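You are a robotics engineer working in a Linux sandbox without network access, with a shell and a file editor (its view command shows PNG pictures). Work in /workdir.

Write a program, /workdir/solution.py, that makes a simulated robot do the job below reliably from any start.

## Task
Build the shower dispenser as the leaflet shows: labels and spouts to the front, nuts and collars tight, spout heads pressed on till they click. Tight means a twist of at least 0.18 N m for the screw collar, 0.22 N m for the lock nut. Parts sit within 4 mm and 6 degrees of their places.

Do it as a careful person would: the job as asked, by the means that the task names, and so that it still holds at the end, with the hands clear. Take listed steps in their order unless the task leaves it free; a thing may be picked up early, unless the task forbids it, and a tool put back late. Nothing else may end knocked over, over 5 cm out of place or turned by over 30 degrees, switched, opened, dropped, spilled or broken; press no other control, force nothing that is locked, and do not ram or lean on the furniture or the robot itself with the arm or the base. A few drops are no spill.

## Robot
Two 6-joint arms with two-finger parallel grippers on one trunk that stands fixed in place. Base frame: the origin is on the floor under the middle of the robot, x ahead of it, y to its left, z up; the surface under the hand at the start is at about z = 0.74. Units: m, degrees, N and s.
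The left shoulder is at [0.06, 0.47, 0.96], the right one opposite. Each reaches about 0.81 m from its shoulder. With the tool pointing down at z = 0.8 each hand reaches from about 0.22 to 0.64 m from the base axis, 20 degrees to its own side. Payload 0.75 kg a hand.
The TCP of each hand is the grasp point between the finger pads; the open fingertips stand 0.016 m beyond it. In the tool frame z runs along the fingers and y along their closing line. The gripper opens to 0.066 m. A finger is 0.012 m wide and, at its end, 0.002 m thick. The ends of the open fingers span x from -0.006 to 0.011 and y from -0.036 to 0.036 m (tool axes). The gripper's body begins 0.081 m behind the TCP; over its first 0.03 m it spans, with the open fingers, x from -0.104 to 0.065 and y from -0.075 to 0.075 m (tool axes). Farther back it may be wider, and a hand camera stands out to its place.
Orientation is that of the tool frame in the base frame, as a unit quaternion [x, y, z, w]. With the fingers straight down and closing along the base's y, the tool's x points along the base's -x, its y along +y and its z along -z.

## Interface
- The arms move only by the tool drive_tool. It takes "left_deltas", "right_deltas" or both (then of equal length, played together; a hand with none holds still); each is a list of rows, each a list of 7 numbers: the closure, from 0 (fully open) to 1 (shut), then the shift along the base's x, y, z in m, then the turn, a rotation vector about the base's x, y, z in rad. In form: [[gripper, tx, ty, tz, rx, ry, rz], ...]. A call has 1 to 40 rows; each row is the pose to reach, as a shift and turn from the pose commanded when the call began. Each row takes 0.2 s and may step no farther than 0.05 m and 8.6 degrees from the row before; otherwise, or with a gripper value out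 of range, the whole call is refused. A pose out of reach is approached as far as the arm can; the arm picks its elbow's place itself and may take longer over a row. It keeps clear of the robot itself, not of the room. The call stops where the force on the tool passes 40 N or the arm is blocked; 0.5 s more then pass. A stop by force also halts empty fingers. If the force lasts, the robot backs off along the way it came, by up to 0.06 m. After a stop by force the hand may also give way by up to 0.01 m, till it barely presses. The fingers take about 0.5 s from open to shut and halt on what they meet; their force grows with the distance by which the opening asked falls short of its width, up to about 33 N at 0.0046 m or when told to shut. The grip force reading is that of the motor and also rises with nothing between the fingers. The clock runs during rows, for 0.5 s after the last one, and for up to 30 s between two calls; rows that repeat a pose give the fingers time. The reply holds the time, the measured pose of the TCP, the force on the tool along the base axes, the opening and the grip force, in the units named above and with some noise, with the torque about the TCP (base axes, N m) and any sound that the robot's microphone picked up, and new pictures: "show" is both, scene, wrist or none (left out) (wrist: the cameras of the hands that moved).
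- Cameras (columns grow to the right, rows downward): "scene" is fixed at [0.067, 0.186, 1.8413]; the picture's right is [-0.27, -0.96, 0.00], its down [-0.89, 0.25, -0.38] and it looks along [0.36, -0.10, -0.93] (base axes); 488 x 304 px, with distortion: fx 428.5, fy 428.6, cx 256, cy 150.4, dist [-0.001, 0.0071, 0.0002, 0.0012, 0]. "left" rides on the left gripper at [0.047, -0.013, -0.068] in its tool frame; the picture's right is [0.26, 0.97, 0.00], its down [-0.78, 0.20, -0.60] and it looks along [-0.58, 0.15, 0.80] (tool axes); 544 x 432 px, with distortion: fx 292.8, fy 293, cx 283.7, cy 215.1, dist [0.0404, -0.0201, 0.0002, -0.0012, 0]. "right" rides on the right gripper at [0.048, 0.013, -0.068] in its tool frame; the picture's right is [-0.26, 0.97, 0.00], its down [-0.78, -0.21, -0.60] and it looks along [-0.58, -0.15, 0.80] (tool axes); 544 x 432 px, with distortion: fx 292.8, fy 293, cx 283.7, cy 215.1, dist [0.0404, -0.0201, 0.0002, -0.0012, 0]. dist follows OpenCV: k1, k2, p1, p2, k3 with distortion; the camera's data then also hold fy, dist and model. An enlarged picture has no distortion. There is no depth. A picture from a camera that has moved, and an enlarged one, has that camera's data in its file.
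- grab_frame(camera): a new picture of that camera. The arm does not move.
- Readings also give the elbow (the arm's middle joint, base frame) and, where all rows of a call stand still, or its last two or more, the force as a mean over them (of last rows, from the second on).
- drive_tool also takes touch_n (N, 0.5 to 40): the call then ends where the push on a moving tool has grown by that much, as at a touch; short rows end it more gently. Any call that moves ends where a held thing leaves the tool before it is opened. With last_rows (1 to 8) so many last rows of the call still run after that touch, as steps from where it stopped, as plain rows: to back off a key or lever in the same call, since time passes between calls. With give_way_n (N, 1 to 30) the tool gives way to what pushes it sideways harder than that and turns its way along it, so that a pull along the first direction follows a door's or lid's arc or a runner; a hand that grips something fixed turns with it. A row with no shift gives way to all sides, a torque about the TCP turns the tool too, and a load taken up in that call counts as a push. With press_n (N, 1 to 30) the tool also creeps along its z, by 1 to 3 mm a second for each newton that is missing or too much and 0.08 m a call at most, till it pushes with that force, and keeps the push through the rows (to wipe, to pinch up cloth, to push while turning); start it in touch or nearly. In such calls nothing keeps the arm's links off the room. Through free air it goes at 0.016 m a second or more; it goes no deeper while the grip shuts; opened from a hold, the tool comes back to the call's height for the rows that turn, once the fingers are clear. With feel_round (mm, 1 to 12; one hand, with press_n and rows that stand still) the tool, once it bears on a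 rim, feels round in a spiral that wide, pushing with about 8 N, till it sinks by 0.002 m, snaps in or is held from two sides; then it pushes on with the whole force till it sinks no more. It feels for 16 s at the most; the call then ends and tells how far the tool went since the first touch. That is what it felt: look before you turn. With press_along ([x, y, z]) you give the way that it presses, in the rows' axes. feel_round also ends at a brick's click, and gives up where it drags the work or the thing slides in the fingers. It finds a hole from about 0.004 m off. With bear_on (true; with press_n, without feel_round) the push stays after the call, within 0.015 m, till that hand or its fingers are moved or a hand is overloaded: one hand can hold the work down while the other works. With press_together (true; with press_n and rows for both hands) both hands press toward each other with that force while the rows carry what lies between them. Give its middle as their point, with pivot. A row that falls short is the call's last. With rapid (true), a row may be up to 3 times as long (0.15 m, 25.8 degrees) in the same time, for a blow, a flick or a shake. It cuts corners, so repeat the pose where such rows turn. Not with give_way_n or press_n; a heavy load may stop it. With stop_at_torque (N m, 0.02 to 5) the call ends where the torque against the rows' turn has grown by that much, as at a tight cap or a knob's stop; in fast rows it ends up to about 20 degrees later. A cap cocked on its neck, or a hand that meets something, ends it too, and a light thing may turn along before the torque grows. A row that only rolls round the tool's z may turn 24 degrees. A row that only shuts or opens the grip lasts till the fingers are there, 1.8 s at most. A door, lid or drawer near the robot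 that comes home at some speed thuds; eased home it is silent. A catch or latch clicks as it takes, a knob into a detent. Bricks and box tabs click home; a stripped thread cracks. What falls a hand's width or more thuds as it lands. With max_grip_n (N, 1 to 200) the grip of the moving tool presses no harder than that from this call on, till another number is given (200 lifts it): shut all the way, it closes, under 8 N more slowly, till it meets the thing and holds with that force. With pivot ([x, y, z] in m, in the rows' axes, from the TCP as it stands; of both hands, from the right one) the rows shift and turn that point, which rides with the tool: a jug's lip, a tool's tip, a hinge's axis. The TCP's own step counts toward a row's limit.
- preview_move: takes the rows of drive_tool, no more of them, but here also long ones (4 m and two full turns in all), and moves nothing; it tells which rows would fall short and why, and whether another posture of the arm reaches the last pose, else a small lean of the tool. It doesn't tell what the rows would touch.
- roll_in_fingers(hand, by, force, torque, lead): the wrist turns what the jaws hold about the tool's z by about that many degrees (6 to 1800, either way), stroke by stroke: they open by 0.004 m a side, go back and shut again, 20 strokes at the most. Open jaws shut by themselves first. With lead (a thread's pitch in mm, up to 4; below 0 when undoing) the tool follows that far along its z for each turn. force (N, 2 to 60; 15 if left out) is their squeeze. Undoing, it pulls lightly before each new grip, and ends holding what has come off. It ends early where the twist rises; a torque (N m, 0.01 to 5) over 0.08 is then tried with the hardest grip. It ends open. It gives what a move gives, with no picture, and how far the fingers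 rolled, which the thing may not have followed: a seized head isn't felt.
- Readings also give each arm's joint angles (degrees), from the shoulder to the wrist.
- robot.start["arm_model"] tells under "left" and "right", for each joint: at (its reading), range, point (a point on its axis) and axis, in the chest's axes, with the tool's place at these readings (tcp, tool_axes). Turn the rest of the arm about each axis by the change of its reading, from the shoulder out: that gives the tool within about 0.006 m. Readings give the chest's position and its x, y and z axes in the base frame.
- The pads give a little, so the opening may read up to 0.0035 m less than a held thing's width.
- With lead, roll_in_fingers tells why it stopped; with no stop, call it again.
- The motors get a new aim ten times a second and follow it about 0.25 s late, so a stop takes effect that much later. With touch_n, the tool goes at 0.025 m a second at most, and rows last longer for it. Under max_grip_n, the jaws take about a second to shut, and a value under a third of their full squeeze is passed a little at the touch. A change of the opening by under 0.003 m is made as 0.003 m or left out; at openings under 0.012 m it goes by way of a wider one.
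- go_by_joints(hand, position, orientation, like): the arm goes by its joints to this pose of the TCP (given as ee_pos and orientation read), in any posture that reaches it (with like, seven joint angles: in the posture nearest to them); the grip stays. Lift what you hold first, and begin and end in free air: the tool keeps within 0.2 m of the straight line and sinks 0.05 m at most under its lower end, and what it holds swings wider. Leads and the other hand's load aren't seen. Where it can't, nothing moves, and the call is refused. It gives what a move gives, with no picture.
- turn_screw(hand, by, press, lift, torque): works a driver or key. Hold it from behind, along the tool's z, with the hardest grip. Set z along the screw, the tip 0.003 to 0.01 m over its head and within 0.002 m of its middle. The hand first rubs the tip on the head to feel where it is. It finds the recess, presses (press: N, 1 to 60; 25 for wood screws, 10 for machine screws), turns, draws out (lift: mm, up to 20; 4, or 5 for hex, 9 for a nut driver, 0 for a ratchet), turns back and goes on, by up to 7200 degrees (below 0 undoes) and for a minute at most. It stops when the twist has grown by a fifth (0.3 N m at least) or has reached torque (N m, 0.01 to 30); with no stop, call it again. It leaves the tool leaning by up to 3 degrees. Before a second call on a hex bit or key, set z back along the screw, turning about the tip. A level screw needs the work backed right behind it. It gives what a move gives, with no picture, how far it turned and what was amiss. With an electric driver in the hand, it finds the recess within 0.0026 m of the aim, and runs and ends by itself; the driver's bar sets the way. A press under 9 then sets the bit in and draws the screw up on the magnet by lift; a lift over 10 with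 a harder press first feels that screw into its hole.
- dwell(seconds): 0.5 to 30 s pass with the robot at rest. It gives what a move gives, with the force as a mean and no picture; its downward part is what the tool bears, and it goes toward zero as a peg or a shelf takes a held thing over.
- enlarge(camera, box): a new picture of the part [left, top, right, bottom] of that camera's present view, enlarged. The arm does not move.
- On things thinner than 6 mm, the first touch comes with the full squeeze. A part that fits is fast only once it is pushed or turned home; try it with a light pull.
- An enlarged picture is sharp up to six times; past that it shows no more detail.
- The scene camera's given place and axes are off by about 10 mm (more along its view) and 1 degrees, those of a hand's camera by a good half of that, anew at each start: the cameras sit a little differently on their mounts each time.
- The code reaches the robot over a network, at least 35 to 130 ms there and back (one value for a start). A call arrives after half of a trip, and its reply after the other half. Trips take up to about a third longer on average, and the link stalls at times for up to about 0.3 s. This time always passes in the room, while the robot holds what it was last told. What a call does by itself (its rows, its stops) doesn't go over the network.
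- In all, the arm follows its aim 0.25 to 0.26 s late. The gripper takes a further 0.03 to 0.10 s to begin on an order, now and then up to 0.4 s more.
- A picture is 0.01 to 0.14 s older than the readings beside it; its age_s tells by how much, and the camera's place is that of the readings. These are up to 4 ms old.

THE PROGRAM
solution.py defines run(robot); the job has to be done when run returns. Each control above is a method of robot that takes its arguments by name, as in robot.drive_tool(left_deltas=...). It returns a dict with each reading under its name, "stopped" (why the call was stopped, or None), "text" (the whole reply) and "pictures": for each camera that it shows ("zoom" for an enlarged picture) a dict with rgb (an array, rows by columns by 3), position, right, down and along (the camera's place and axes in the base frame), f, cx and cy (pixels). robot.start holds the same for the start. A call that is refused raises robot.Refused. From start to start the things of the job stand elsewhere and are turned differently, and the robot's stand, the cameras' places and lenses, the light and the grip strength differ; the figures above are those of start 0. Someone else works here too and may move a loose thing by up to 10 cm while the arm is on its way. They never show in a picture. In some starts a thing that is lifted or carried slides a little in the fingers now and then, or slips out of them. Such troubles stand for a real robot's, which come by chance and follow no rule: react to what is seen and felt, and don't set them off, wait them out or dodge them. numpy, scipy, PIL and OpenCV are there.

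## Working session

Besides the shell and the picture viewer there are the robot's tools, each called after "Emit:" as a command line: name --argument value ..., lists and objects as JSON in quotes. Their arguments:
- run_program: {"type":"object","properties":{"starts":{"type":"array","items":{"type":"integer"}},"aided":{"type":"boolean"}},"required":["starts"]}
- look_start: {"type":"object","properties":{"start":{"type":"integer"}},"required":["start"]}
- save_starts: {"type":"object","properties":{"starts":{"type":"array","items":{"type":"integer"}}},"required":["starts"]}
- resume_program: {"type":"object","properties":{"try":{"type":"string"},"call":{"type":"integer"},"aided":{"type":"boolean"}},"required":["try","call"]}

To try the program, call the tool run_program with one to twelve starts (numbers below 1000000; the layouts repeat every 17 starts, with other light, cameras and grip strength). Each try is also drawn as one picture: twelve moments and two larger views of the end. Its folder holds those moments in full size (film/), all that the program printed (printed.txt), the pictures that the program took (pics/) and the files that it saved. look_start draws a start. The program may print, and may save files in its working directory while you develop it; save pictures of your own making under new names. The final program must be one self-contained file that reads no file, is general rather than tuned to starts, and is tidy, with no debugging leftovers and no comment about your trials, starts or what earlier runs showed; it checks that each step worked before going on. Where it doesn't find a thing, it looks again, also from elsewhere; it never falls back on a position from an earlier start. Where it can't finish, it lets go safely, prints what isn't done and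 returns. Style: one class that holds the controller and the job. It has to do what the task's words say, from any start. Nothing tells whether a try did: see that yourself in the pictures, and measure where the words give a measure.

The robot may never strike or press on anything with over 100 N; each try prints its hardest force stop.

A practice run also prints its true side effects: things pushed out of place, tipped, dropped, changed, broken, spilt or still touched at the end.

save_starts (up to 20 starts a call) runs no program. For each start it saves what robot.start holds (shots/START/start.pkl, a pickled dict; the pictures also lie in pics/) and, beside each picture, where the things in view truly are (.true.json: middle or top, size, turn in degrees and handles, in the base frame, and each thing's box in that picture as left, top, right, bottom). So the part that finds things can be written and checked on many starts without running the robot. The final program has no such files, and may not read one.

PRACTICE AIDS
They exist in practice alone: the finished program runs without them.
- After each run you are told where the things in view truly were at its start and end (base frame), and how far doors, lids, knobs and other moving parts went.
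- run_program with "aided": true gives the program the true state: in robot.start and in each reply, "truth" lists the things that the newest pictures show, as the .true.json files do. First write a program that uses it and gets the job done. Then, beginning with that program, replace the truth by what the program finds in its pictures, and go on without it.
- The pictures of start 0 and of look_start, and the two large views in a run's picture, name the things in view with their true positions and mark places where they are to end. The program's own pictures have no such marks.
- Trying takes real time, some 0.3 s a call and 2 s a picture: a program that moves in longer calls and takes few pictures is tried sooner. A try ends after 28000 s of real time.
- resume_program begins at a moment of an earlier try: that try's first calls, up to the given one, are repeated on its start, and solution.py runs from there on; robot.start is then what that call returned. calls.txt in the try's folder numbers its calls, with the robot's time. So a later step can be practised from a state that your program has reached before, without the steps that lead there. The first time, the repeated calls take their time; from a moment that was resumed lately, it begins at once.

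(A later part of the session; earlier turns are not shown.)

```bash
cd /workdir && cat cs.py; tail -75 runs/044_start140/log.txt | cut -c1-170
```

```text
import sys,re
# cs.py RUN pattern-index : print compact carry
run=sys.argv[1]; txt=open(f'/workdir/runs/{run}/log.txt').read().split('== MARK')
for k in sys.argv[2].split(','):
    for b in txt:
        if b.startswith(' c%02d'%int(k)):
            for l in b.splitlines():
                if re.match(r'   (\d+ glide|fingers|tw)',l) and len(sys.argv)<4: continue
                l=re.sub(r' +',' ',l); l=re.sub(r'(fit#\d+) [a-z ]+ (rest|held) share',r'\1 \2',l).replace('true-est','TE')
                print(l[:140])
  fit#124 spout head rest share 0.55 n135 [-0.01  0.11 -1.29  0.   -0.01 -2.07] true-est [2.3 8.3 1.5] yaw -28 tilt 0
 RESULT spout head [-0.01  0.11 -1.29  0.    0.   -2.07] true-est [2.3 8.3 1.5] yaw -28 tilt 0
== MARK c23 986 real 3391 cpu 205 sim 2136
CARRY spout head l g27 lean20 az0>0 c3.2 span  to [  0.    0.  160.3]
   fingers {'left': (43, 0.0433, 0.1)}
  fit#125 spout head rest share 0.74 n124 [-1.45  0.38 -0.22 -0.    0.02 -0.26] true-est [2.8 1.  1.9] yaw 0 tilt 0
   991 glide z40.9 miss [-1.8  -0.66  0.56] rot [ 0.27 -0.01  0.29] Fz 2.4 
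  fit#126 spout head rest share 0.67 n133 [-0.13  0.26  0.4  -0.01 -0.04  0.04] true-est [2.9 0.8 1.5] yaw 0 tilt 0
   993 glide z15.0 miss [-0.5   0.19  1.27] rot [ 0.39 -0.04  0.1 ] Fz 3.9 
   fingers {'left': (0, 0.0253, 33.2)}
   995 glide z12.0 miss [ 0.36 -0.37  0.29] rot [-0.08  0.05  0.15] Fz -4.9 
  fit#127 spout head held share 0.60 [ 0.42 -0.5   0.37  0.1  -0.3  -0.07] tilt 0.2 true-est [3.1 0.6 0.9] yaw 0 tilt 0
  fit#128 spout head held share 0.78 [ 0.72  0.11 -0.16  0.02 -0.36  3.05] tilt 0.7 true-est [0.3 1.1 0.5] yaw 0 tilt 0
   999 glide z173.8 miss [ 0.83 -0.74  1.79] rot [-0.26  0.02 -0.08] Fz 0.0 
   1000 glide z173.8 miss [0.02 0.23 0.58] rot [-0.02  0.13 -0.12] Fz -0.5 
   1001 glide* z164.4 miss [ 0.52 -0.84  3.19] rot [-0.06 -0.34 -0.3 ] Fz 6.2 
   1002 glide* z162.0 miss [ 0.86 -1.33  4.68] rot [-0.23 -0.46 -0.4 ] Fz 7.8 
   1003 glide* z160.0 miss [ 1.4 -1.8  5.8] rot [-0.33 -0.5  -0.34] Fz 7.8 
  TAP 1 stuck 0.8 at [ 1.41 -1.79 -0.33 -0.5  -0.34] true-est [0.3 1.6 0.8] yaw 0 tilt 0
 INSERTED spout head taps 1
   HEARD snap
   1005 glide* z160.3 miss [ 0.43 -0.34 -0.5 ] rot [ 0.11 -0.05 -0.25] Fz 0.1 
  fit#129 spout head held share 0.69 [ 0.07 -0.   -0.09  0.    0.19  0.05] tilt 0.2 true-est [0.1 1.3 0.8] yaw 0 tilt 0
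   fingers {'left': (35, 0.0352, 0.0)}
   1008 glide z204.2 miss [ 1.38 -0.24 -1.43] rot [ 0.13  0.15 -0.11] Fz -5.8 
   1009 glide z240.4 miss [-0.69 -0.57 -2.57] rot [ 0.09 -0.19 -0.04] Fz -3.5 
  fit#130 spout head rest share 0.77 n126 [ 0.22 -1.04 -0.95  0.02  0.03 -0.11] true-est [0.4 1.  1.1] yaw 0 tilt 1
 RESULT spout head [ 0.23 -1.04 -0.95  0.    0.   -0.11] true-est [0.4 1.  1.2] yaw 0 tilt 1
== MARK c24 1010 real 3444 cpu 207 sim 2177
CARRY spout head r g27 lean-25 az204>204 c2.6 span  to [  0.  -72.  160.3]
   fingers {'right': (43, 0.0426, 0.0)}
  fit#131 spout head rest share 0.83 n106 [-0.55  0.13 -0.57  0.    0.    0.12] true-est [ 71.1 414.9 160.8] yaw 175 tilt 1
   1015 glide z40.1 miss [-0.5   1.5   1.87] rot [ 0.18 -0.14  0.13] Fz 2.8 
  fit#132 spout head rest share 0.88 n106 [-0.21 -0.06 -0.51 -0.    0.01 -0.02] true-est [ 71.3 414.9 161.3] yaw 175 tilt 1
   1017 glide z14.2 miss [0.09 0.61 0.1 ] rot [ 0.13 -0.31  0.03] Fz 3.0 
   fingers {'right': (0, 0.0255, 33.2)}
   1019 glide z11.2 miss [-1.13  0.31 -0.08] rot [ 0.23 -0.04 -0.11] Fz -6.3 
  fit#133 spout head held share 0.84 [-0.76  0.22 -0.26 -0.06  0.2  -0.01] tilt 0.1 true-est [ 73.3 414.9 149.6] yaw 176 tilt 1
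   fingers {'right': (0, 0.0, 23.5)}
DROPPED spout head row 2
Starting over: dropped.
   fingers {'right': (35, 0.035, 0.1)}
   1024 glide z147.7 miss [ 0.41 -0.34 -0.72] rot [-0.06  0.32 -0.11] Fz -4.8 
   1025 glide z183.2 miss [-0.35  0.32 -0.65] rot [-0.15 -0.09  0.11] Fz -0.7 
 cand spout head ['0.43/0.72', '0.00/0.26', '0.00/0.19', '0.00/0.33'] [ 329.63 -295.14  739.15] -163 0
FOUND spout head [ 329.63 -295.14  739.15] tilt 0 true-est [ 76.8 419.3 161.4] yaw 162 tilt 1
== MARK c25 1029 real 3478 cpu 209 sim 2205
CARRY spout head r g27 lean-40 az204>204 c3.8 span  to [  0.  -72.  160.3]
   fingers {'right': (43, 0.0429, 0.0)}
  fit#134 spout head rest share 0.77 n120 [-0.39 -0.26 -0.17  0.03 -0.01 -0.02] true-est [ 77.2 419.6 161.5] yaw 162 tilt 1
   1034 glide z35.4 miss [0.83 1.26 0.21] rot [-0.04 -0.16  0.02] Fz -5.6 
  fit#135 spout head rest share 0.79 n119 [ 0.1   0.19  0.15  0.02 -0.   -0.06] true-est [ 77.1 419.4 161.4] yaw 162 tilt 1
   1036 glide z14.1 miss [ 1.33 -0.1   0.03] rot [ 0.02 -0.01 -0.04] Fz 2.5 
   1037 glide z14.1 miss [-0.31  0.28 -0.2 ] rot [-0.09  0.01 -0.04] Fz -5.9 
   fingers {'right': (0, 0.0253, 33.3)}
   1039 glide z11.1 miss [ 0.8   0.22 -0.98] rot [ 0.06 -0.2  -0.07] Fz -6.9 
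  fit#136 spout head held share 0.78 [-0.03  1.01  0.26  0.02 -0.11 -0.5 ] tilt 0.3 true-est [ 77.  418.6 150. ] yaw 163 tilt 1
  fit#137 spout head held share 0.83 [ 0.15  0.03 -0.01  0.02  0.01 -0.02] tilt 0.2 true-est [  2.9  70.  -22.4] yaw 0 tilt 1
   1043 glide z173.8 miss [-1.45  0.84 -0.71] rot [-0.18  0.06  0.15] Fz 3.7 
   1044 glide z173.8 miss [-0.1  -1.2  -0.84] rot [-0.39  0.14 -0.17] Fz -4.5 
   1045 glide z173.8 miss [ 0.12  0.62 -0.07] rot [ 0.07 -0.03  0.14] Fz -0.9 
   1046 glide* z163.7 miss [ 1.61 -0.28  4.86] rot [ 0.28 -0.59  0.03] Fz 5.4 
   1047 glide* z161.7 miss [0.33 2.49 6.1 ] rot [ 0.74 -0.62  0.5 ] Fz 5.2 
   1048 glide* z159.7 miss [0.46 1.85 7.39] rot [ 0.61 -0.75  0.48] Fz 3.7 
  TAP 1 stuck 2.1 at [ 0.45  1.85  0.62 -0.75  0.48] true-est [ 0.6 70.4 -6.4] yaw 0 tilt 1
 INSERTED spout head taps 1
   HEARD snap
   1050 glide* z160.3 miss [ 0.28  0.67 -0.16] rot [ 0.38 -0.07  0.09] Fz 1.7 
  fit#138 spout head held share 0.75 [-0.03  0.1  -0.11  0.   -0.13  0.04] tilt 0.3 true-est [ 0.6 71.5  0.5] yaw 0 tilt 1
   fingers {'right': (35, 0.0353, 0.1)}
   1053 glide z197.9 miss [-0.72  0.07 -0.34] rot [-0.09 -0.2  -0.07] Fz -2.0 
   1054 glide z227.9 miss [-0.78 -0.9  -1.  ] rot [ 0.16 -0.01 -0.13] Fz -0.1 
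  fit#139 spout head rest share 0.76 n120 [-0.05  0.31 -0.51  0.01  0.    0.18] true-est [ 0.9 71.7  0.7] yaw 0 tilt 1
 RESULT spout head [-0.05  0.31 -0.51  0.    0.    0.18] true-est [ 0.9 71.7  0.7] yaw 0 tilt 1
DONE 1056 3563
```

```bash
cd /workdir && cat src/f_parts.py src/f_room.py
```

```text
# ---------------------------------------------------------------- the parts, in millimetres
# Every part stands on z = 0 with its front toward -x.

POCKETS = (72, 0, -72)
POSTS = (132, -132)
LEANS = (-40, -25, -12, 0, 10, 20, 30, 40, 50, 60, 70)


def base_pieces():
    pieces = rect(-112, 38, -152, 152, 6) + rect(-112, 38, -152, 152, 0.5) + box(-112, 38, -152, 152, 0, 6)
    pieces += rect(-50, 34, -110, 110, 36) + box(-50, -25, -110, 110, 0, 36) + box(25, 34, -110, 110, 0, 36)
    pieces += rect(-104.5, -55.7, -101.5, 101.5, 12) + rect(-104.5, -55.7, -101.5, 101.5, 6)
    pieces += box(-111, -104.5, -109.5, 109.5, 0, 12) + box(-55.7, -50, -109.5, 109.5, 0, 12)
    for s in (-1, 1):
        pieces += line((-111, s * 109.5, 12), (-50, s * 109.5, 12)) + box(-111, -50, s * 101.5, s * 109.5, 0, 12)
        pieces += box(-25, 25, s * 25, s * 47, 0, 36) + box(-25, 25, s * 97, s * 110, 0, 36)
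        pieces += ring(3.5, 7.5, -95.2, s * 135) + ring(3.5, 7.5, -45.2, s * 135)
        pieces += drum(6.9, 6, 112.3, 0, s * 132) + drum(2.6, 112.3, 125.3, 0, s * 132)
    for y in POCKETS:
        pieces += rect(-24.9, 24.9, y - 24.9, y + 24.9, 36) + rect(-24.9, 24.9, y - 24.9, y + 24.9, 6.5)
        pieces += rect(-45, -39, y - 21.4, y + 21.4, 36)
    return pieces


def pan_pieces():
    pieces = rect(-23, 23, -100, 100, 18, 4) + rect(-20.5, 20.5, -97.5, 97.5, 18, 3) + rect(-23, 23, -100, 100, 0.5, 4)
    for s in (-1, 1):
        pieces += box(s * 20.5, s * 23, -100, 100, 0, 18) + box(-23, 23, s * 97.5, s * 100, 0, 18)
    return pieces + box(-23, 23, -100, 100, 0, 2)


def grid_pieces():
    pieces = rect(-17.3, 17.3, -93.8, 93.8, 10.6) + box(-17.3, 17.3, -93.8, 93.8, 0, 10.6) + rounded(-2.95, 2.95, -19.1, 19.1, 0, 28, 0.8)
    for s in (-1, 1):
        for x in (6.15, 9.9, 13.55):
            pieces += line((s * x, -88, 10.6), (s * x, 88, 10.6))
        for y in np.r_[-5:0, 1:6] * 15.33:
            pieces += line((-4.5, y + s * 1.96, 10.6), (4.5, y + s * 1.96, 10.6))
    return pieces


def sign_pieces():
    pieces = rect(-2.4, 2.4, -20.5, 20.5, 34) + rect(-2.4, 2.4, -20.5, 20.5, 0) + box(-2.4, 2.4, -20.5, 20.5, 0, 34)
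    for x, y in itertools.product((-2.4, 2.4), (-20.5, 20.5)):
        pieces += line((x, y, 0), (x, y, 34))
    return pieces


def flask_pieces():
    return rounded(-24, 24, -24, 24, 0, 100, 5) + ring(12.9, 131) + ring(9.6, 131) + flank(13, 104, 129) + rod(12.8, 0, 131)


def yoke_pieces():
    pieces = rect(-24, 24, -148, 148, 4, 3)
    for s in (-1, 1):
        pieces += box(s * 14, s * 24, -148, 148, 0, 4) + box(-24, 24, s * 15, s * 57, 0, 4) + box(-24, 24, s * 87, s * 148, 0, 4)
    for y in POCKETS:
        pieces += ring(15.1, 4, 0, y)
    return pieces + ring(4, 4, 0, POSTS[0]) + ring(4, 4, 0, POSTS[1])


def nut_pieces():
    pieces = ring(13.2, 17.5) + ring(3.3, 17.5) + flank(13.7, 7, 16) + ring(13.7, 6) + rod(13.7, 6, 17)
    return pieces + flank(7, 0.5, 5.5) + ring(7, 0) + rod(7, 0, 6)


def pump_pieces():
    pieces = drum(4, 134.5, 152) + drum(7, 121.5, 134.5) + drum(12.9, 118.6, 121.5)
    return pieces + flank(8, 100, 118) + rod(8, 90, 118) + flank(2.4, 1, 70) + rod(2.4, 0, 90)


def collar_pieces():
    return ring(16.5, 18.3) + ring(7.6, 18.3) + flank(17, 1, 16) + ring(17, 0.3) + rod(17, 0, 17.5)


def head_pieces():
    pieces = ring(13.5, 19) + rod(13.5, 15, 19) + ring(11.4, 0.5) + flank(11.4, 1, 9) + rod(11.4, 0, 19)
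    return pieces + rounded(-46.1, -11, -5, 5, 13.2, 19, 1.5)


def leaflet_pieces():
    pieces = line((0, -210, 0), (0, 210, 0)) + box(0, 100, -210, 210, 0, 301)
    return pieces + line((0, -210, 0), (0, -210, 301)) + line((0, 210, 0), (0, 210, 301))


def grip(point, width, azimuths=range(0, 360, 15), depth=9, cost=0.0, leans=(-90, 90)):
    """A way to hold a part: a point of it that goes round with the tool's azimuth, and its place on the pads."""
    is_round = len(azimuths) > 4
    leans = [lean for lean in (LEANS if is_round else range(-55, 71, 5)) if leans[0] <= lean <= leans[1]]
    return SimpleNamespace(point=np.array(point) * MM, width=width * MM, azimuths=azimuths, is_round=is_round,
                           cost=cost, leans=leans, pads=np.array([3, 0, depth]) * MM)


def thread(turns, tight):
    """The turns from a thread's start down to its seat, and the twist that is tight."""
    return SimpleNamespace(turns=turns, enough=tight + 0.06, aim=tight + 0.13)


def patch(tint, points):
    """Points of a part, all at one height, that have this tint."""
    return [(np.array(tint), np.array(points) * MM)]


def round_patch(tint, radius, z):
    return patch(tint, [turn_z(angle * DEG) @ (radius, 0, z) for angle in range(0, 360, 60)])


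def posed(height=0.0, tilt=0.0, back=0.0):
    """A pose over a point of the table: raised, tipped over by degrees and set back."""
    return frame(np.array([-back, 0, height]) * MM, turn_y(tilt * DEG))


def kind(name, pieces, spacing, period, patches, grips=(), screwed=None, stances=None, depth=0):
    """A sort of part; period is the turn, in degrees, after which it looks and fits the same.

    It is laid out in the first of its stances, standing in its rack by a depth; a fall leaves it in any of them.
    """
    return SimpleNamespace(name=name, shape=sample_shape(pieces, spacing), period=period, patches=patches, grips=grips,
                           thread=screwed, stances=stances or [posed()], depth=depth * MM)


# A tint is the logarithm of red, green and blue against the table's.
GREY, WHITE, DARK, HOLE, BRASS = (0, 0, 0), (0.4, 0.4, 0.4), (-0.62, -0.6, -0.52), (-1, -1, -1), (0.11, -0.12, -1.1)
PRODUCTS = {"shampoo": ((0.02, -0.48, -1.38), (0.34, -0.1, -0.72)),
            "conditioner": ((-1.2, -0.33, -0.32), (-0.64, 0.04, 0.06)),
            "body wash": ((-0.47, -0.78, -0.16), (-0.04, -0.32, 0.2))}

ACROSS, ALONG = (90, 270), (0, 180)
BASE = sample_shape(base_pieces(), 4)
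LEAFLET = kind("leaflet", leaflet_pieces(), 8, 70, patch(WHITE, [(0, y, 3) for y in range(-205, 206, 41)])
               + patch(DARK, [(0, y, 40) for y in (-185, -150, -115, -70, -30)]), stances=[posed(6, 30)])
PAN = kind("drip pan", pan_pieces(), 4, 180, patch(WHITE, [(0, y, 10) for y in range(-80, 81, 40)]),
           [grip((0, y, 15), 2.5, ACROSS, depth=10) for y in (-21.75, 21.75)]
           + [grip((0, 0, 14), 46, ACROSS, depth=10, cost=1)])
GRID = kind("drip grid", grid_pieces(), 3, 180, [],
            [grip((0, 0, 22), 5.9, ACROSS), grip((0, 0, 22), 38.2, ALONG, cost=1.5)])
SIGNS = [kind(product + " sign", sign_pieces(), 1.5, 180, patch(tints[1], [(0, y, 33) for y in range(-18, 19, 6)]),
              [grip((0, 0, 26), 4.8, ACROSS), grip((0, 0, 26), 41, ALONG, cost=0.5, leans=(-10, 90)),
               grip((-1, 0, 26), 41, ALONG, depth=14, cost=8, leans=(40, 90))],
              stances=[posed(4), posed(2.4, 90, 17), posed(16.4, 90, 17)], depth=10)
         for product, tints in PRODUCTS.items()]
FLASKS = [kind(product + " flask", flask_pieces(), 3, 360, round_patch(tints[0], 17, 100) + round_patch(tints[0], 11, 131),
               [grip((0, 0, 88), 47.6, ALONG + ACROSS), grip((0, 0, 119), 25.6, cost=3)],
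               stances=[posed(), posed(24, 90, 65)])
          for product, tints in PRODUCTS.items()]
YOKE = kind("locking yoke", yoke_pieces(), 4, 180, [],
            [grip((0, 0, 2), 48, ACROSS, depth=11), grip((0, 0, 3.3), 48, ACROSS, depth=14, cost=12)]
            + [grip((1, y, 2), 44, ALONG, depth=11) for y in (-36, 36)], stances=[posed(12), posed()])
NUT = kind("lock nut", nut_pieces(), 1.5, 15, round_patch(BRASS, 8, 17.5), [grip((0, 0, 12), 27.4)], thread(5.5, 0.22))
PUMP = kind("pump insert", pump_pieces(), 1.5, 15, round_patch(WHITE, 9, 121.5) + round_patch(WHITE, 2, 150),
            [grip((0, 0, 131), 14, depth=11, leans=(10, 90))], stances=[posed(8), posed(2.4, 85, 76)], depth=119)
COLLAR = kind("screw collar", collar_pieces(), 1.5, 15, round_patch(GREY, 12, 18) + round_patch(HOLE, 2, 18),
              [grip((0, 0, 12), 34)], thread(2.1, 0.18))
HEAD = kind("spout head", head_pieces(), 1.5, 360, round_patch(DARK, 7, 19) + patch(DARK, [(-25, 0, 19), (-40, 0, 19)]),
            [grip((0, 0, 15), 27, [(side + off) % 360 for side in ALONG for off in offs], leans=leans)
             for offs, leans in ((range(-24, 25, 12), (-90, 90)), ((-36, -30, 30, 36), (-12, 20)))])
SIGN_RACK = sample_shape(box(-15.5, 15.5, -112, 112, 0, 14), 4)
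PUMP_RACK = sample_shape(box(-24, 24, -90, 90, 123, 126.6) + box(-30, 30, -90, 90, 0, 6)
                         + box(-24, 24, -90, -84, 0, 126) + box(-24, 24, 84, 90, 0, 126), 4)
YOKE_RESTS = sample_shape(box(-34, 34, -120, -85, 0, 12) + box(-34, 34, 85, 120, 0, 12)
                          + box(-14, 14, -120, 120, 0, 7), 4)
ASSEMBLY = sample_shape(box(-24, 24, -148, 148, 0, 135) + box(-17, 17, -89, 89, 0, 172), 4)
TABLE_TOP = sample_shape(box(-500, 1500, -1500, 1500, -100, 0), 4)
TABLE_LOAD = sample_shape(box(170, 1500, -1500, 1500, 0, 165), 4)
NEAR_LOAD = sample_shape(rod(130, 0, 135), 4)
BACKDROP = sample_shape(box(0, 200, -350, 350, 0, 310), 4)
PLATFORM = sample_shape(box(-200, 174, -620, 620, 33, 95) + rod(60, 0, 900) + rod(90, 93, 270, 60, 470)
                        + rod(90, 93, 270, 60, -470), 4)


def thing(name, shape, pose, sort=None):
    """Something in the room; a part also has a sort, and a depth to which it stands in something."""
    return SimpleNamespace(name=name, shape=shape, pose=pose, sort=sort, depth=0.0, home=False, clicked=False,
                           faces=np.zeros(4), failures=[])


def berth(pose, depth=0.0, rise=0.0):
    """A place that a part enters from above by a depth, of which the last rise is screwed or pressed.

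    A part that is less than short of the bottom has found its way in.
    """
    short = 3.2 * MM if rise else np.clip(0.42 * depth, 3.5 * MM, 6 * MM)
    return SimpleNamespace(pose=pose, depth=depth, rise=rise, short=short, filled=False)


def is_lying(pose):
    return tilt_of(pose) > 35 * DEG


def yaw_spread(part, spread):
    """How far a resting part may be turned when its ends are off by a spread; next to nothing if that cannot show."""
    if is_lying(part.pose):
        return spread / (0.01 + part.shape.high[2] / 2)
    return spread / (0.01 + part.shape.high[1]) if part.sort.period > 60 else 0.01 * DEG


def is_started(part, seat):
    """Whether a part stands on the thread or the stem of its seat."""
    miss = gap(seat.pose, part.pose)
    return norm(miss[:2]) < 4 * MM and abs(miss[2]) < seat.rise + 3 * MM


def cheapest(legs):
    return min(legs, key=lambda leg: leg.cost, default=SimpleNamespace(cost=np.inf, part=None))


def likeness_of(key, other):
    """How alike two grasps are, each given as hand, grip, lean and azimuth."""
    return (key[1] == other[1]) * (1 + 2 * (key[0] == other[0] and abs(key[2] - other[2]) < 15))


def grasp_pose(way, azimuth, lean):
    """The tool's pose in the part's frame; a lean above zero puts the camera on the lower side."""
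    axes = tool_axes(azimuth * DEG, lean * DEG, azimuth * DEG)
    return frame(turn_z(azimuth * DEG) @ way.point - axes @ way.pads, axes)


def least_width(way):
    """The least opening that the fingers read with the part between them."""
    return max(0.4 * MM, way.width - 5 * MM)


def gape(way, slack):
    """The opening that leaves this slack beside a grip."""
    return float(np.clip(way.width + 2 * slack, 0.014, FULL_OPENING))


WIDE_SLACK, NARROW_SLACK = 8 * MM, 4 * MM
HOVER, STAND_OFF = 12 * MM, 70 * MM
PLATFORM_DOUBT = 12 * MM
RELAY_COST = 5
# ---------------------------------------------------------------- keeping clear

def capsule(start, end, first, last=None):
    """Balls (x, y, z, radius), in metres, along a stretch given in millimetres."""
    start, end = np.r_[start, first], np.r_[end, first if last is None else last]
    balls, share = [], 0.0
    while share < 1:
        balls.append(start + share * (end - start))
        share += max(3, 1.1 * balls[-1][3]) / max(norm((end - start)[:3]), 1)
    return np.array(balls + [end]) * MM


FINGER_BALLS = np.r_[capsule((8.5, 1, 15), (18, 15, -42), 1, 13), capsule((0.5, 1, 15), (-17, 15, -48), 1, 13),
                     capsule((4.5, 1, 15), (0, 15, -45), 1, 13), capsule((-10, 17, -62), (10, 17, -62), 15)]
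BODY_BALLS = np.r_[capsule((-10, -65, -83), (-10, 65, -83), 13), capsule((10, -65, -83), (10, 65, -83), 13),
                   capsule((-16, -72, -76), (16, -72, -76), 5), capsule((-16, 72, -76), (16, 72, -76), 5),
                   capsule((-14, 0, -108), (-52, 0, -122), 32, 19), capsule((-92, 0, -114), (-76, 0, -121), 32),
                   capsule((51, -12, -83), (51, 12, -83), 18), capsule((0, 0, -145), (0, 0, -200), 45)]


def arm_balls(hand, joints, opening):
    """Balls that cover the fingers, the gripper and the forearm at these true joint angles."""
    elbow, wrist, tool, _ = chain(hand, joints)
    finger = FINGER_BALLS + (0, opening / 2, 0, 0)
    balls = np.r_[finger, finger * (1, -1, 1, 1), BODY_BALLS]
    balls[:, :3] = apply(tool, balls[:, :3])
    return np.r_[balls, np.c_[np.linspace(wrist, elbow, 8), np.full(8, 0.045)]]


def shape_balls(shape, pose):
    """Small balls over a part's outline."""
    return np.c_[apply(pose, shape.points), shape.radii][shape.radii >= 0][::2]


def distances(shape, points):
    """How far points in the shape's frame lie outside its solids."""
    boxes, rods, points = shape.boxes, shape.rods, points[:, None]
    beyond = np.maximum(boxes[:, 0] - points, points - boxes[:, 1])
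    radial = np.linalg.norm(points[..., :2] - rods[:, :2], axis=-1) - rods[:, 2]
    axial = np.maximum(rods[:, 3] - points[..., 2], points[..., 2] - rods[:, 4])
    beyond = np.concatenate([beyond, np.stack([radial, axial, np.full_like(axial, -1)], -1)], 1)
    return (np.linalg.norm(np.maximum(beyond, 0), axis=-1) + np.minimum(beyond.max(-1), 0)).min(1)


def is_near(one, pose):
    """Whether a thing is near enough to a pose to be in the way of a hand there."""
    return distances(one.shape, apply(inverse(one.pose), pose[None, :3, 3]))[0] < 0.33


def clearances(balls, things, enough=0.025):
    """The room between each ball and the nearest of the things, up to enough."""
    room = np.full(len(balls), enough)
    for one in things:
        local = (balls[:, :3] - one.pose[:3, 3]) @ one.pose[:3, :3]
        near = np.maximum(one.shape.low - local, local - one.shape.high).max(1) < balls[:, 3] + enough
        if near.any():
            room[near] = np.minimum(room[near], distances(one.shape, local[near]) - balls[near, 3])
    return room


def crowding(balls, things):
    """A cost that grows as the balls near the things; endless where they touch."""
    room = clearances(balls, things, 0.012)
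    if room.min() < 0:
        return np.inf
    return float(np.clip(balls[:, 3] / 0.02, 0.05, 1) @ (1 - room / 0.012) ** 2)


def strain(joints):
    """A cost that grows as the elbow or the wrist straightens and as joints near their limits."""
    if joints is None or joints[2] < 25 * DEG or joints[4] < 16 * DEG:
        return np.inf
    spare = np.minimum(joints - JOINT_LOW, JOINT_HIGH - joints).min() / DEG
    shorts = ((50 - joints[2] / DEG) / 16, (35 - joints[4] / DEG) / 15, (18 - spare) / 12)
    return sum(max(0.0, short) ** 2 for short in shorts) if spare > 3 else np.inf
```

```bash
cd /workdir && python cs.py 044_start140 22 full | tail -45; python cs.py 044_start150 0; python cs.py 044_start150 1; grep -n "CARRY body wash sign\|MARK" runs/044_start151/log.txt | head -12
```

```text
 c22 963 real 3332 cpu 197 sim 2094
CARRY spout head l g27 lean20 az192>192 c2.0 span to [ 0. 72. 160.3]
 fingers {'left': (43, 0.042, 0.1)}
 fit#119 rest 0.58 n135 [-2.23 1.31 -0.12 0.01 -0.01 -0.2 ] TE [-1. 8.1 1.7] yaw -35 tilt 0
 968 glide z41.1 miss [ 3.94 1.77 -1.03] rot [ 0.06 -0.17 -0.01] Fz 3.2 
 fit#120 rest 0.58 n136 [-0.03 -0.02 0.23 0.02 -0. -0.07] TE [-1. 8.1 1.5] yaw -35 tilt 0
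 970 glide z15.0 miss [ 1.59 -0.41 -0.5 ] rot [-0.05 -0.27 -0.43] Fz 3.0 
 971 glide z15.0 miss [ 0.99 -1.37 -0.04] rot [-0.17 -0.06 -0.09] Fz -4.9 
 972 glide z15.0 miss [ 0.9 -1.35 0.14] rot [-0.17 -0.06 -0.1 ] Fz -4.8 
 fingers {'left': (0, 0.0253, 32.9)}
 974 glide z12.0 miss [-0.06 0.57 -3.15] rot [0.31 0.1 0.06] Fz -5.0 
 fit#121 held 0.51 [0.02 0.83 0.54 0.11 0.15 0.09] tilt 0.4 TE [-0.6 7.1 1.2] yaw -31 tilt 1
 fit#122 held 0.48 [-0.18 -0.02 0.32 0. 0.13 0.03] tilt 0.2 TE [1.2 9.3 1. ] yaw -31 tilt 0
 978 glide z173.8 miss [ 0.44 -0.15 -0.82] rot [0.09 0.2 0.21] Fz 2.0 
 979 glide* z163.0 miss [0.62 0.11 3.16] rot [-0.23 -0.05 0.1 ] Fz 6.9 
 TAP 1 stuck 1.1 at [ 0.62 0.11 -0.23 -0.05 0.1 ] TE [1.7 8.9 0.4] yaw -30 tilt 0
 INSERTED spout head taps 1
 HEARD snap
 981 glide* z160.3 miss [ 0.22 0.32 -0.42] rot [-0.17 0.14 0.12] Fz 0.0 
 fit#123 held 0.50 [-0.08 0.01 -0.02 0. -0.02 -0.09] tilt 0.2 TE [2. 8.6 0.6] yaw -30 tilt 0
 fingers {'left': (35, 0.0353, 0.1)}
 984 glide z202.3 miss [-1.64 -1.47 1.2 ] rot [-0.16 -0.15 -0.35] Fz -2.2 
 985 glide z241.0 miss [-0.44 -2.47 0.36] rot [-0.05 0.17 0.06] Fz -3.8 
 fit#124 rest 0.55 n135 [-0.01 0.11 -1.29 0. -0.01 -2.07] TE [2.3 8.3 1.5] yaw -28 tilt 0
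 RESULT spout head [-0.01 0.11 -1.29 0. 0. -2.07] TE [2.3 8.3 1.5] yaw -28 tilt 0
 c00 126 real 566 cpu 75 sim 260
CARRY screw collar r g34 lean10 az150>90 c1.4 span 0.042 to [-100.87 -336.85 0. ]
 fit#1 rest 0.56 n155 [ 0.68 1.34 1.12 0.04 0.06 -0. ] TE [ 4. -3.4 -1.7] yaw -1 tilt 0
 fit#2 rest 0.71 n154 [ 0.35 -0.33 0.9 0.03 0.03 0. ] TE [ 3.6 -3.1 -2.6] yaw -1 tilt 0
 fit#3 held 0.85 [-0.35 -0.08 -0.13 0.05 0.07 -0. ] tilt 0.5 TE [ 3.6 -3.3 -2.7] yaw -1 tilt 0
 fit#4 held 0.85 [ 0.06 -0.02 -0.16 -0.02 0.17 0. ] tilt 0.6 TE [ 1.6 -2.8 -2.7] yaw -1 tilt 0
 TAP 1 stuck 0.7 at [ 0.58 0.09 0.08 -0.1 -60. ] TE [ 0.7 -2.7 -0.9] yaw -1 tilt 0
 INSERTED screw collar taps 1
 fit#5 rest 0.67 n155 [-1. 0.75 2.3 0.03 0.05 -0. ] TE [ 1.9 -2.9 -2.4] yaw -1 tilt 0
 RESULT screw collar [ 0.24 1.23 2.3 0. 0. -60. ] TE [ 1.9 -2.9 -2.4] yaw -1 tilt 0
 c01 148 real 610 cpu 78 sim 301
CARRY drip pan l g2 lean-15 az270>90 c1.0 span to [-80.1 0. 6. ]
 fit#6 rest 0.56 n219 [ 0.14 2.93 -0.45 -0.01 -0.04 -0.13] TE [ 5. -2.3 0. ] yaw 0 tilt 0
 fit#7 rest 0.82 n93 [ 0.24 -0.02 -0.6 -0. -0.01 -0.06] TE [ 4.8 -2.3 0.6] yaw 0 tilt 0
 fit#8 rest 0.82 n88 [ 0.11 0.61 -0.21 0.01 -0. -0.07] TE [ 4.7 -2.9 0.9] yaw 0 tilt 0
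 fit#9 held 0.87 [ 0.01 0.99 -0.16 0.28 -0.04 -0.31] tilt 0.4 TE [ 4.8 -3.2 0.3] yaw 0 tilt 1
 fit#10 held 0.78 [ 0. 0.05 0.01 -0.01 0.02 -0.09] tilt 0.2 TE [ 4.8 -2.5 -0.1] yaw 0 tilt 0
 TAP 1 stuck 2.0 at [ 0.97 -1.74 0.38 -0.96 -179.96] TE [ 5.9 -2.2 2. ] yaw 0 tilt 5
 INSERTED drip pan taps 1
 fit#11 rest 0.82 n54 [ 0.62 -0. 1.81 -0. -0. -0.04] TE [ 6.2 -3.9 1.2] yaw 0 tilt 8
 RESULT drip pan [ 0.62 -0. 1.81 0. 0. 179.96] TE [ 6.2 -3.9 1.2] yaw 0 tilt 8
28:== MARK c00 119 real 588 cpu 67 sim 226
52:== MARK c01 142 real 635 cpu 69 sim 266
74:== MARK c02 163 real 674 cpu 71 sim 305
75:CARRY body wash sign l g5 lean-25 az90>90 c2.4 span  to [-42. -72.  22.]
94:== MARK c03 183 real 707 cpu 74 sim 337
95:CARRY body wash sign l g5 lean30 az270>270 c3.6 span  to [-42. -72.  22.]
132:== MARK c04 218 real 760 cpu 79 sim 385
133:CARRY body wash sign l g41 lean45 az0>0 c5.0 span  to [-42. -72.  22.]
142:== MARK c05 228 real 779 cpu 82 sim 408
143:CARRY body wash sign l g5 lean-40 az90>90 c5.2 span  to [-42. -72.  22.]
166:== MARK c06 249 real 819 cpu 84 sim 444
192:== MARK c07 272 real 859 cpu 86 sim 477
```

```bash
cd /workdir && grep -n "cand spout" runs/044_start140/log.txt; grep -n "CARRY" runs/044_start140/log.txt | cut -c1-120 | head -8; python an.py "[('044_140',[119,121,124]),('044_150',[10,11])]" 3 0.8 1 0.07; cat an.py
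```

```text
17: cand spout head ['0.52/0.77', '0.43/0.72', '0.22/0.55'] [ 335.17 -287.17  740.31] -176 0
18: cand spout head ['0.43/0.72', '0.22/0.55', '0.00/0.25'] [408.98 -41.09 739.81] -2 0
19: cand spout head ['0.22/0.55', '0.00/0.25', '0.00/0.26'] [ 237.35 -111.47  739.88] 42 0
925: cand spout head ['0.43/0.72', '0.00/0.26', '0.00/0.19', '0.00/0.33'] [ 329.63 -295.14  739.15] -163 0
29:CARRY drip pan l g2 lean-5 az270>90 c0.8 span  to [-80.1   0.    6. ]
48:CARRY drip pan l g2 lean5 az90>270 c0.8 span  to [-80.1   0.    6. ]
70:CARRY drip grid l g6 lean-10 az270>270 c1.8 span  to [-80.1   0.   10. ]
97:CARRY body wash sign l g5 lean0 az270>270 c1.2 span  to [-42. -72.  22.]
164:CARRY conditioner sign l g5 lean0 az270>270 c1.2 span  to [-42.   0.  22.]
188:CARRY shampoo sign l g5 lean0 az270>270 c1.2 span  to [-42.  72.  22.]
226:CARRY body wash flask l g48 lean0 az90>90 c1.5 span  to [  0. -72.   6.]
254:CARRY conditioner flask l g48 lean-5 az90>90 c1.5 span  to [0. 0. 6.]
exec(open('/workdir/devjob.py').read())
K={k.name:k for k in list(KIND.values())+SIGNS+FLASKS+[LEAFLET]}
_D={}
def data(run):
    if run not in _D: _D[run]=pickle.load(open(f'/workdir/runs/{run}/x.pkl','rb'))
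    return _D[run]
def getview(run,m):
    v=SimpleNamespace(**m); v.rgb=cv2.imread(sorted((f for f in _g.glob(f'/workdir/runs/{run}/pics/*.png') if '/000_' not in f),key=lambda f:int(f.split('/')[-1].split('_')[0]))[[x is m for x in data(run)['views']].index(True)-len(data(run)['views'])])[...,::-1].copy(); v.free=np.ones(v.rgb.shape[:2],np.uint8); v.blurred={}; v.beside={}; v.wanted=None; v.run=run; v.meta={}
    mask_fingers(v,data(run)['mounts'][v.hand]); return v
def fitview(run,n):
    for m in data(run)['views']:
        for f in m.get('fits',[]):
            if f[0]==n: v=getview(run,m); v.fit=f; return v
def tile(v,Ps,k=2,w=120,h=110,name=None,g=.6,text=None):
    S=K[name or v.fit[1]].shape; im=None
    for P,col in zip(Ps,((255,0,0),(0,255,0),(0,128,255))):
        px=pixels_of(v,apply(P,visible_edges(S,P,v.camera[:3,3])[0])); al=px; px=px[shows(v,px)]; im=draw(v,px,k,g,col,im)
    c=np.clip((px if len(px) else al).mean(0),(w,h),(544-w,432-h)).astype(int)
    return cv2.putText(im[(c[1]-h)*k:(c[1]+h)*k,(c[0]-w)*k:(c[0]+w)*k][::-1,::-1].copy(),text or f'{v.run[-3:]} {v.fit[0]}',(5,20),0,.7,(255,255,0),2)
if __name__=='__main__':
    L=[]; a=sys.argv[2:]+[None]*4
    for run,ids in eval(sys.argv[1]):
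        run=_g.glob('/workdir/runs/'+run.replace('_','_start'))[0].split('/')[-1]
        for n in ids:
            v=fitview(run,n); L.append(tile(v,[v.fit[3]],int(a[2] or 2),int(a[3] or 120),int(int(a[3] or 120)*.8)))
    sheet(L,'v/a.png',int(a[0] or 4),float(a[1] or .8))Traceback (most recent call last):
  File "/workdir/an.py", line 25, in <module>
    v=fitview(run,n); L.append(tile(v,[v.fit[3]],int(a[2] or 2),int(a[3] or 120),int(int(a[3] or 120)*.8)))
                                                                ~~~^^^^^^^^^^^^^
ValueError: invalid literal for int() with base 10: '0.07'
```

View /workdir/v/a.png

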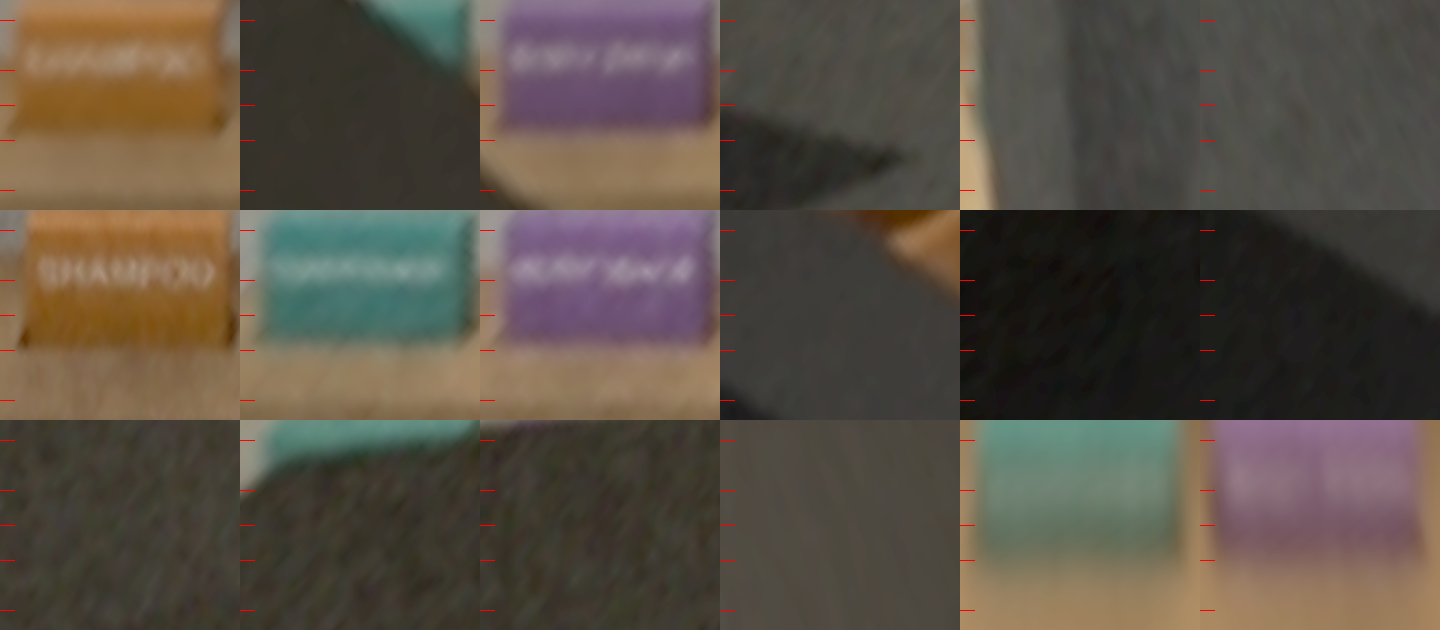

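```bash
cd /workdir && python an.py "[('044_140',[119,121,124]),('044_150',[10,11])]" 3 0.9 2 120; cat src/g_find.py
```

```text
# ---------------------------------------------------------------- finding things on the table

CELL = 2 * MM


def level_grid(middle, half, cell):
    """The places of a grid on the table: rows run along x, columns along y."""
    axes = [centre + np.arange(-round(size / cell), round(size / cell) + 1) * cell for centre, size in zip(middle, half)]
    return np.stack(np.meshgrid(*axes, indexing="ij"), -1)


WHOLE_TABLE = level_grid((0.51, 0), (0.34, 0.7), CELL)


def from_above(view, grid, height, blur=0.7):
    """The picture's colours laid on a level grid, and where the picture shows that grid."""
    pixels = pixels_of(view, np.concatenate([grid, np.full_like(grid[..., :1], height)], -1))
    return colours(view, pixels, blur), shows(view, pixels)


def rough_base(view):
    """The score and pose of the best match for the base's dark outline."""
    cell = 3 * MM
    grid = level_grid((0.48, 0), (0.33, 0.55), cell)
    picture, seen = from_above(view, grid, TABLE + 0.01)
    if seen.sum() < 500:
        return 0.0, None
    grey = picture.mean(2)
    dark = np.clip((0.7 - grey / np.percentile(grey[seen], 65)) / 0.2, 0, 1)
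    votes = np.where(seen, 2 * dark - 1, 0).astype(np.float32)
    around = level_grid((0, 0), (0.2, 0.2), cell) / MM
    matches = []
    for yaw in np.arange(-24, 25, 3) * DEG:
        x, y = np.moveaxis(around @ turn_z(yaw)[:2, :2], -1, 0)
        inside = (abs(x + 37) < 74) & (abs(y) < 151)
        beside = ~inside & (x > -127) & (x < 37) & (abs(y) < 170)
        scores = cv2.filter2D(votes, -1, inside / inside.sum() - 0.6 * beside / beside.sum(), borderType=0)
        matches.append((float(scores.max()), *grid.reshape(-1, 2)[scores.argmax()], yaw))
    score, x, y, yaw = max(matches)
    return score, flat(x, y, yaw)


def shadows(things, grid, height, eye):
    """Where on a level grid the things stand, or hide it from the eye."""
    mask = np.zeros(grid.shape[:2], np.uint8)
    for corners in (apply(one.pose, hull) for one in things for hull in one.shape.hulls):
        if corners[:, 2].max() > max(height - 8 * MM, TABLE + 1 * MM):
            stretch = (eye[2] - height) / (eye[2] - np.clip(corners[:, 2:], height, eye[2] - 0.02))
            cells = (eye[:2] + (corners[:, :2] - eye[:2]) * stretch - grid[0, 0]) / CELL
            cv2.fillConvexPoly(mask, cv2.convexHull(np.round(cells[:, ::-1]).astype(np.int32)), 1)
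    return mask > 0


def tints_of(view, rgb):
    return np.log((rgb + 6) / (view.white + 6))


def hue_strength(view, rgb, sort):
    """How strongly colours have the hue of a coloured part: 0 for grey, 1 for its own."""
    hue = sort.patches[0][0] - sort.patches[0][0].mean()
    return tints_of(view, rgb) @ hue / (hue @ hue)


def with_hue(view, sort):
    """The view with edges wanted only where they border on the hue of a sign."""
    strong = hue_strength(view, cv2.blur(view.rgb.astype(np.float32), (3, 3)), sort) > 0.4
    return SimpleNamespace(**{**vars(view), "wanted": cv2.dilate(np.uint8(strong), np.ones((5, 5)))})


def fuse_level(views, things, grid, height):
    """Edge directions (as doubled angles), tints and coverage at one height, from all views together."""
    total = np.zeros(grid.shape[:2], np.float32)
    edges, tints = total.astype(np.complex64), np.dstack([total] * 3)
    for view in views:
        eye = view.camera[:3, 3]
        weight = np.minimum(0.3 * (eye[2] - height) / ((eye[2] - height) ** 2 + ((grid - eye[:2]) ** 2).sum(2)), 1) ** 4
        rows, columns = (np.flatnonzero(weight.max(axis) > 0.03) for axis in (1, 0))
        if min(len(rows), len(columns)) < 3 or eye[2] < height + 0.03:
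            continue
        part = np.s_[rows[0]:rows[-1] + 1, columns[0]:columns[-1] + 1]
        picture, seen = from_above(view, grid[part], height)
        weight = weight[part] * cv2.erode(np.uint8(seen & ~shadows(things, grid[part], height, eye)), None)
        picture = tints_of(view, picture)
        slope = ((cv2.Scharr(picture, -1, 0, 1) + 1j * cv2.Scharr(picture, -1, 1, 0)) ** 2).mean(2)
        edges[part] += weight * slope / (abs(slope) + 0.64)
        tints[part] += weight[..., None] * picture
        total[part] += weight
    return edges / (total + 0.02), tints / (total[..., None] + 1e-6), total / (total + 0.02)


def likeness(tints, tint):
    """From 0 to 1; the brightness may differ more than the hue."""
    miss = tints - tint
    return np.exp(-miss.mean(-1) ** 2 / 0.18 - miss.var(-1) / 0.025)


def summed_at(field, points, gains):
    """For each place of a grid, the weighted sum of a field at these offsets from it."""
    cells = np.round(points[:, :2] / CELL).astype(int)
    pad, total = abs(cells).max(), np.zeros(field.shape, np.float32)
    padded = np.pad(field.astype(np.float32), pad)
    for (row, column), gain in zip(cells + pad, gains):
        total = cv2.scaleAdd(padded[row:row + total.shape[0], column:column + total.shape[1]], gain, total)
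    return total


def likely_poses(views, things, grid, sort, stance, count):
    """The best scores and poses of a part in this stance, by its level edges and its tints."""
    points, ways = visible_edges(sort.shape, stance, UP)
    points, ways = apply(stance, points), ways @ stance[:3, :3].T
    level = np.flatnonzero(abs(unit(ways)[:, 2]) < 0.1)
    level = level[::1 + len(level) // 130]
    points, angles = points[level], np.arctan2(ways[level, 1], ways[level, 0])
    layers, patches = [], []
    for step in set(np.round(points[:, 2] / (3 * MM))):
        own = np.round(points[:, 2] / (3 * MM)) == step
        edges = fuse_level(views, things, grid, TABLE + points[own, 2].mean())[0]
        layers += [(cv2.GaussianBlur(part, (0, 0), 0.6), own, wave) for part, wave in ((edges.real, np.cos), (edges.imag, np.sin))]
    for tint, spots in sort.patches:
        spots = apply(stance, spots)
        _, tints, cover = fuse_level(views, things, grid, TABLE + spots[:, 2].mean())
        shade = [min(0, np.median(np.r_[row[seen], 0])) for row, seen in zip(tints.mean(2), cover > 0.5)]
        shade = np.where(grid[:, 0, 0] < 0.26, shade, 0)[:, None, None]
        patches.append((np.maximum(likeness(tints, tint), likeness(tints - shade, tint)) * cover, spots))
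    best, yaws = np.zeros(grid.shape[:2]), np.zeros(grid.shape[:2])
    half = np.pi if is_lying(stance) else sort.period / 2 * DEG
    for yaw in np.arange(-half, half, 2 * CELL / np.hypot(*points[:, :2].T).max()):
        score = sum(summed_at(field, points[own] @ turn_z(yaw).T, -wave(2 * (angles[own] + yaw)) / len(points))
                    for field, own, wave in layers)
        for field, spots in patches:
            score *= summed_at(field, spots @ turn_z(yaw).T, np.full(len(spots), 1 / len(spots))) ** (0.5 / len(patches))
        yaws[score > best] = yaw
        best = np.maximum(best, score)
    found = []
    for _ in range(count):
        cell = np.unravel_index(best.argmax(), best.shape)
        found.append((best[cell], flat(*grid[cell], yaws[cell]) @ stance))
        best[np.linalg.norm(grid - grid[cell], axis=2) < 0.024] = 0
    return found


def best_views(views, things, part, count):
    """The views that show most of a part, and from nearest."""
    def worth(view):
        points, eye = apply(part.pose, part.shape.points[::3]), view.camera[:3, 3]
        seen = shows(view, pixels_of(view, points)) & ~hidden_among(things, points, eye)
        return seen.mean() / norm(points.mean(0) - eye) ** 2

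    return sorted(views, key=worth, reverse=True)[:count]


def hidden_among(things, points, eye):
    backs = [(one.shape, inverse(one.pose)) for one in things]
    return np.any([hidden_by(shape, apply(back, points), apply(back, eye)) for shape, back in backs], 0)


def label_signs(view, things, flask):
    """What a picture says for (above zero) or against each face of a flask being paler where the label goes."""
    eye, signs = view.camera[:3, 3], np.zeros(4)
    spots = np.array([[(-24.5, y, z) for y in range(-12, 13, 4) for z in heights]
                      for heights in (range(59, 88, 7), range(30, 47, 4))]) * MM
    for face in range(4):
        pose = flask.pose @ frame(axes=turn_z(face * np.pi / 2))
        points = apply(pose, spots)
        slant, pixels = unit(points[0, 0] - eye) @ pose[:3, 0], pixels_of(view, points)
        clear = shows(view, pixels[0]) & ~hidden_among(things, points[0], eye)
        if slant > 0.2 and min(clear.sum(), shows(view, pixels[1]).sum()) > 8:
            strength = hue_strength(view, colours(view, pixels), flask.sort)
            upper, lower = np.median(strength[0][clear]), np.percentile(strength[1][shows(view, pixels[1])], 65)
            weight = slant * clear.mean() * np.clip(2 * lower - 0.6, 0, 1)
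            signs[face] = weight * np.clip((lower - upper - 0.35) / 0.2, -1, 1)
    return signs
```

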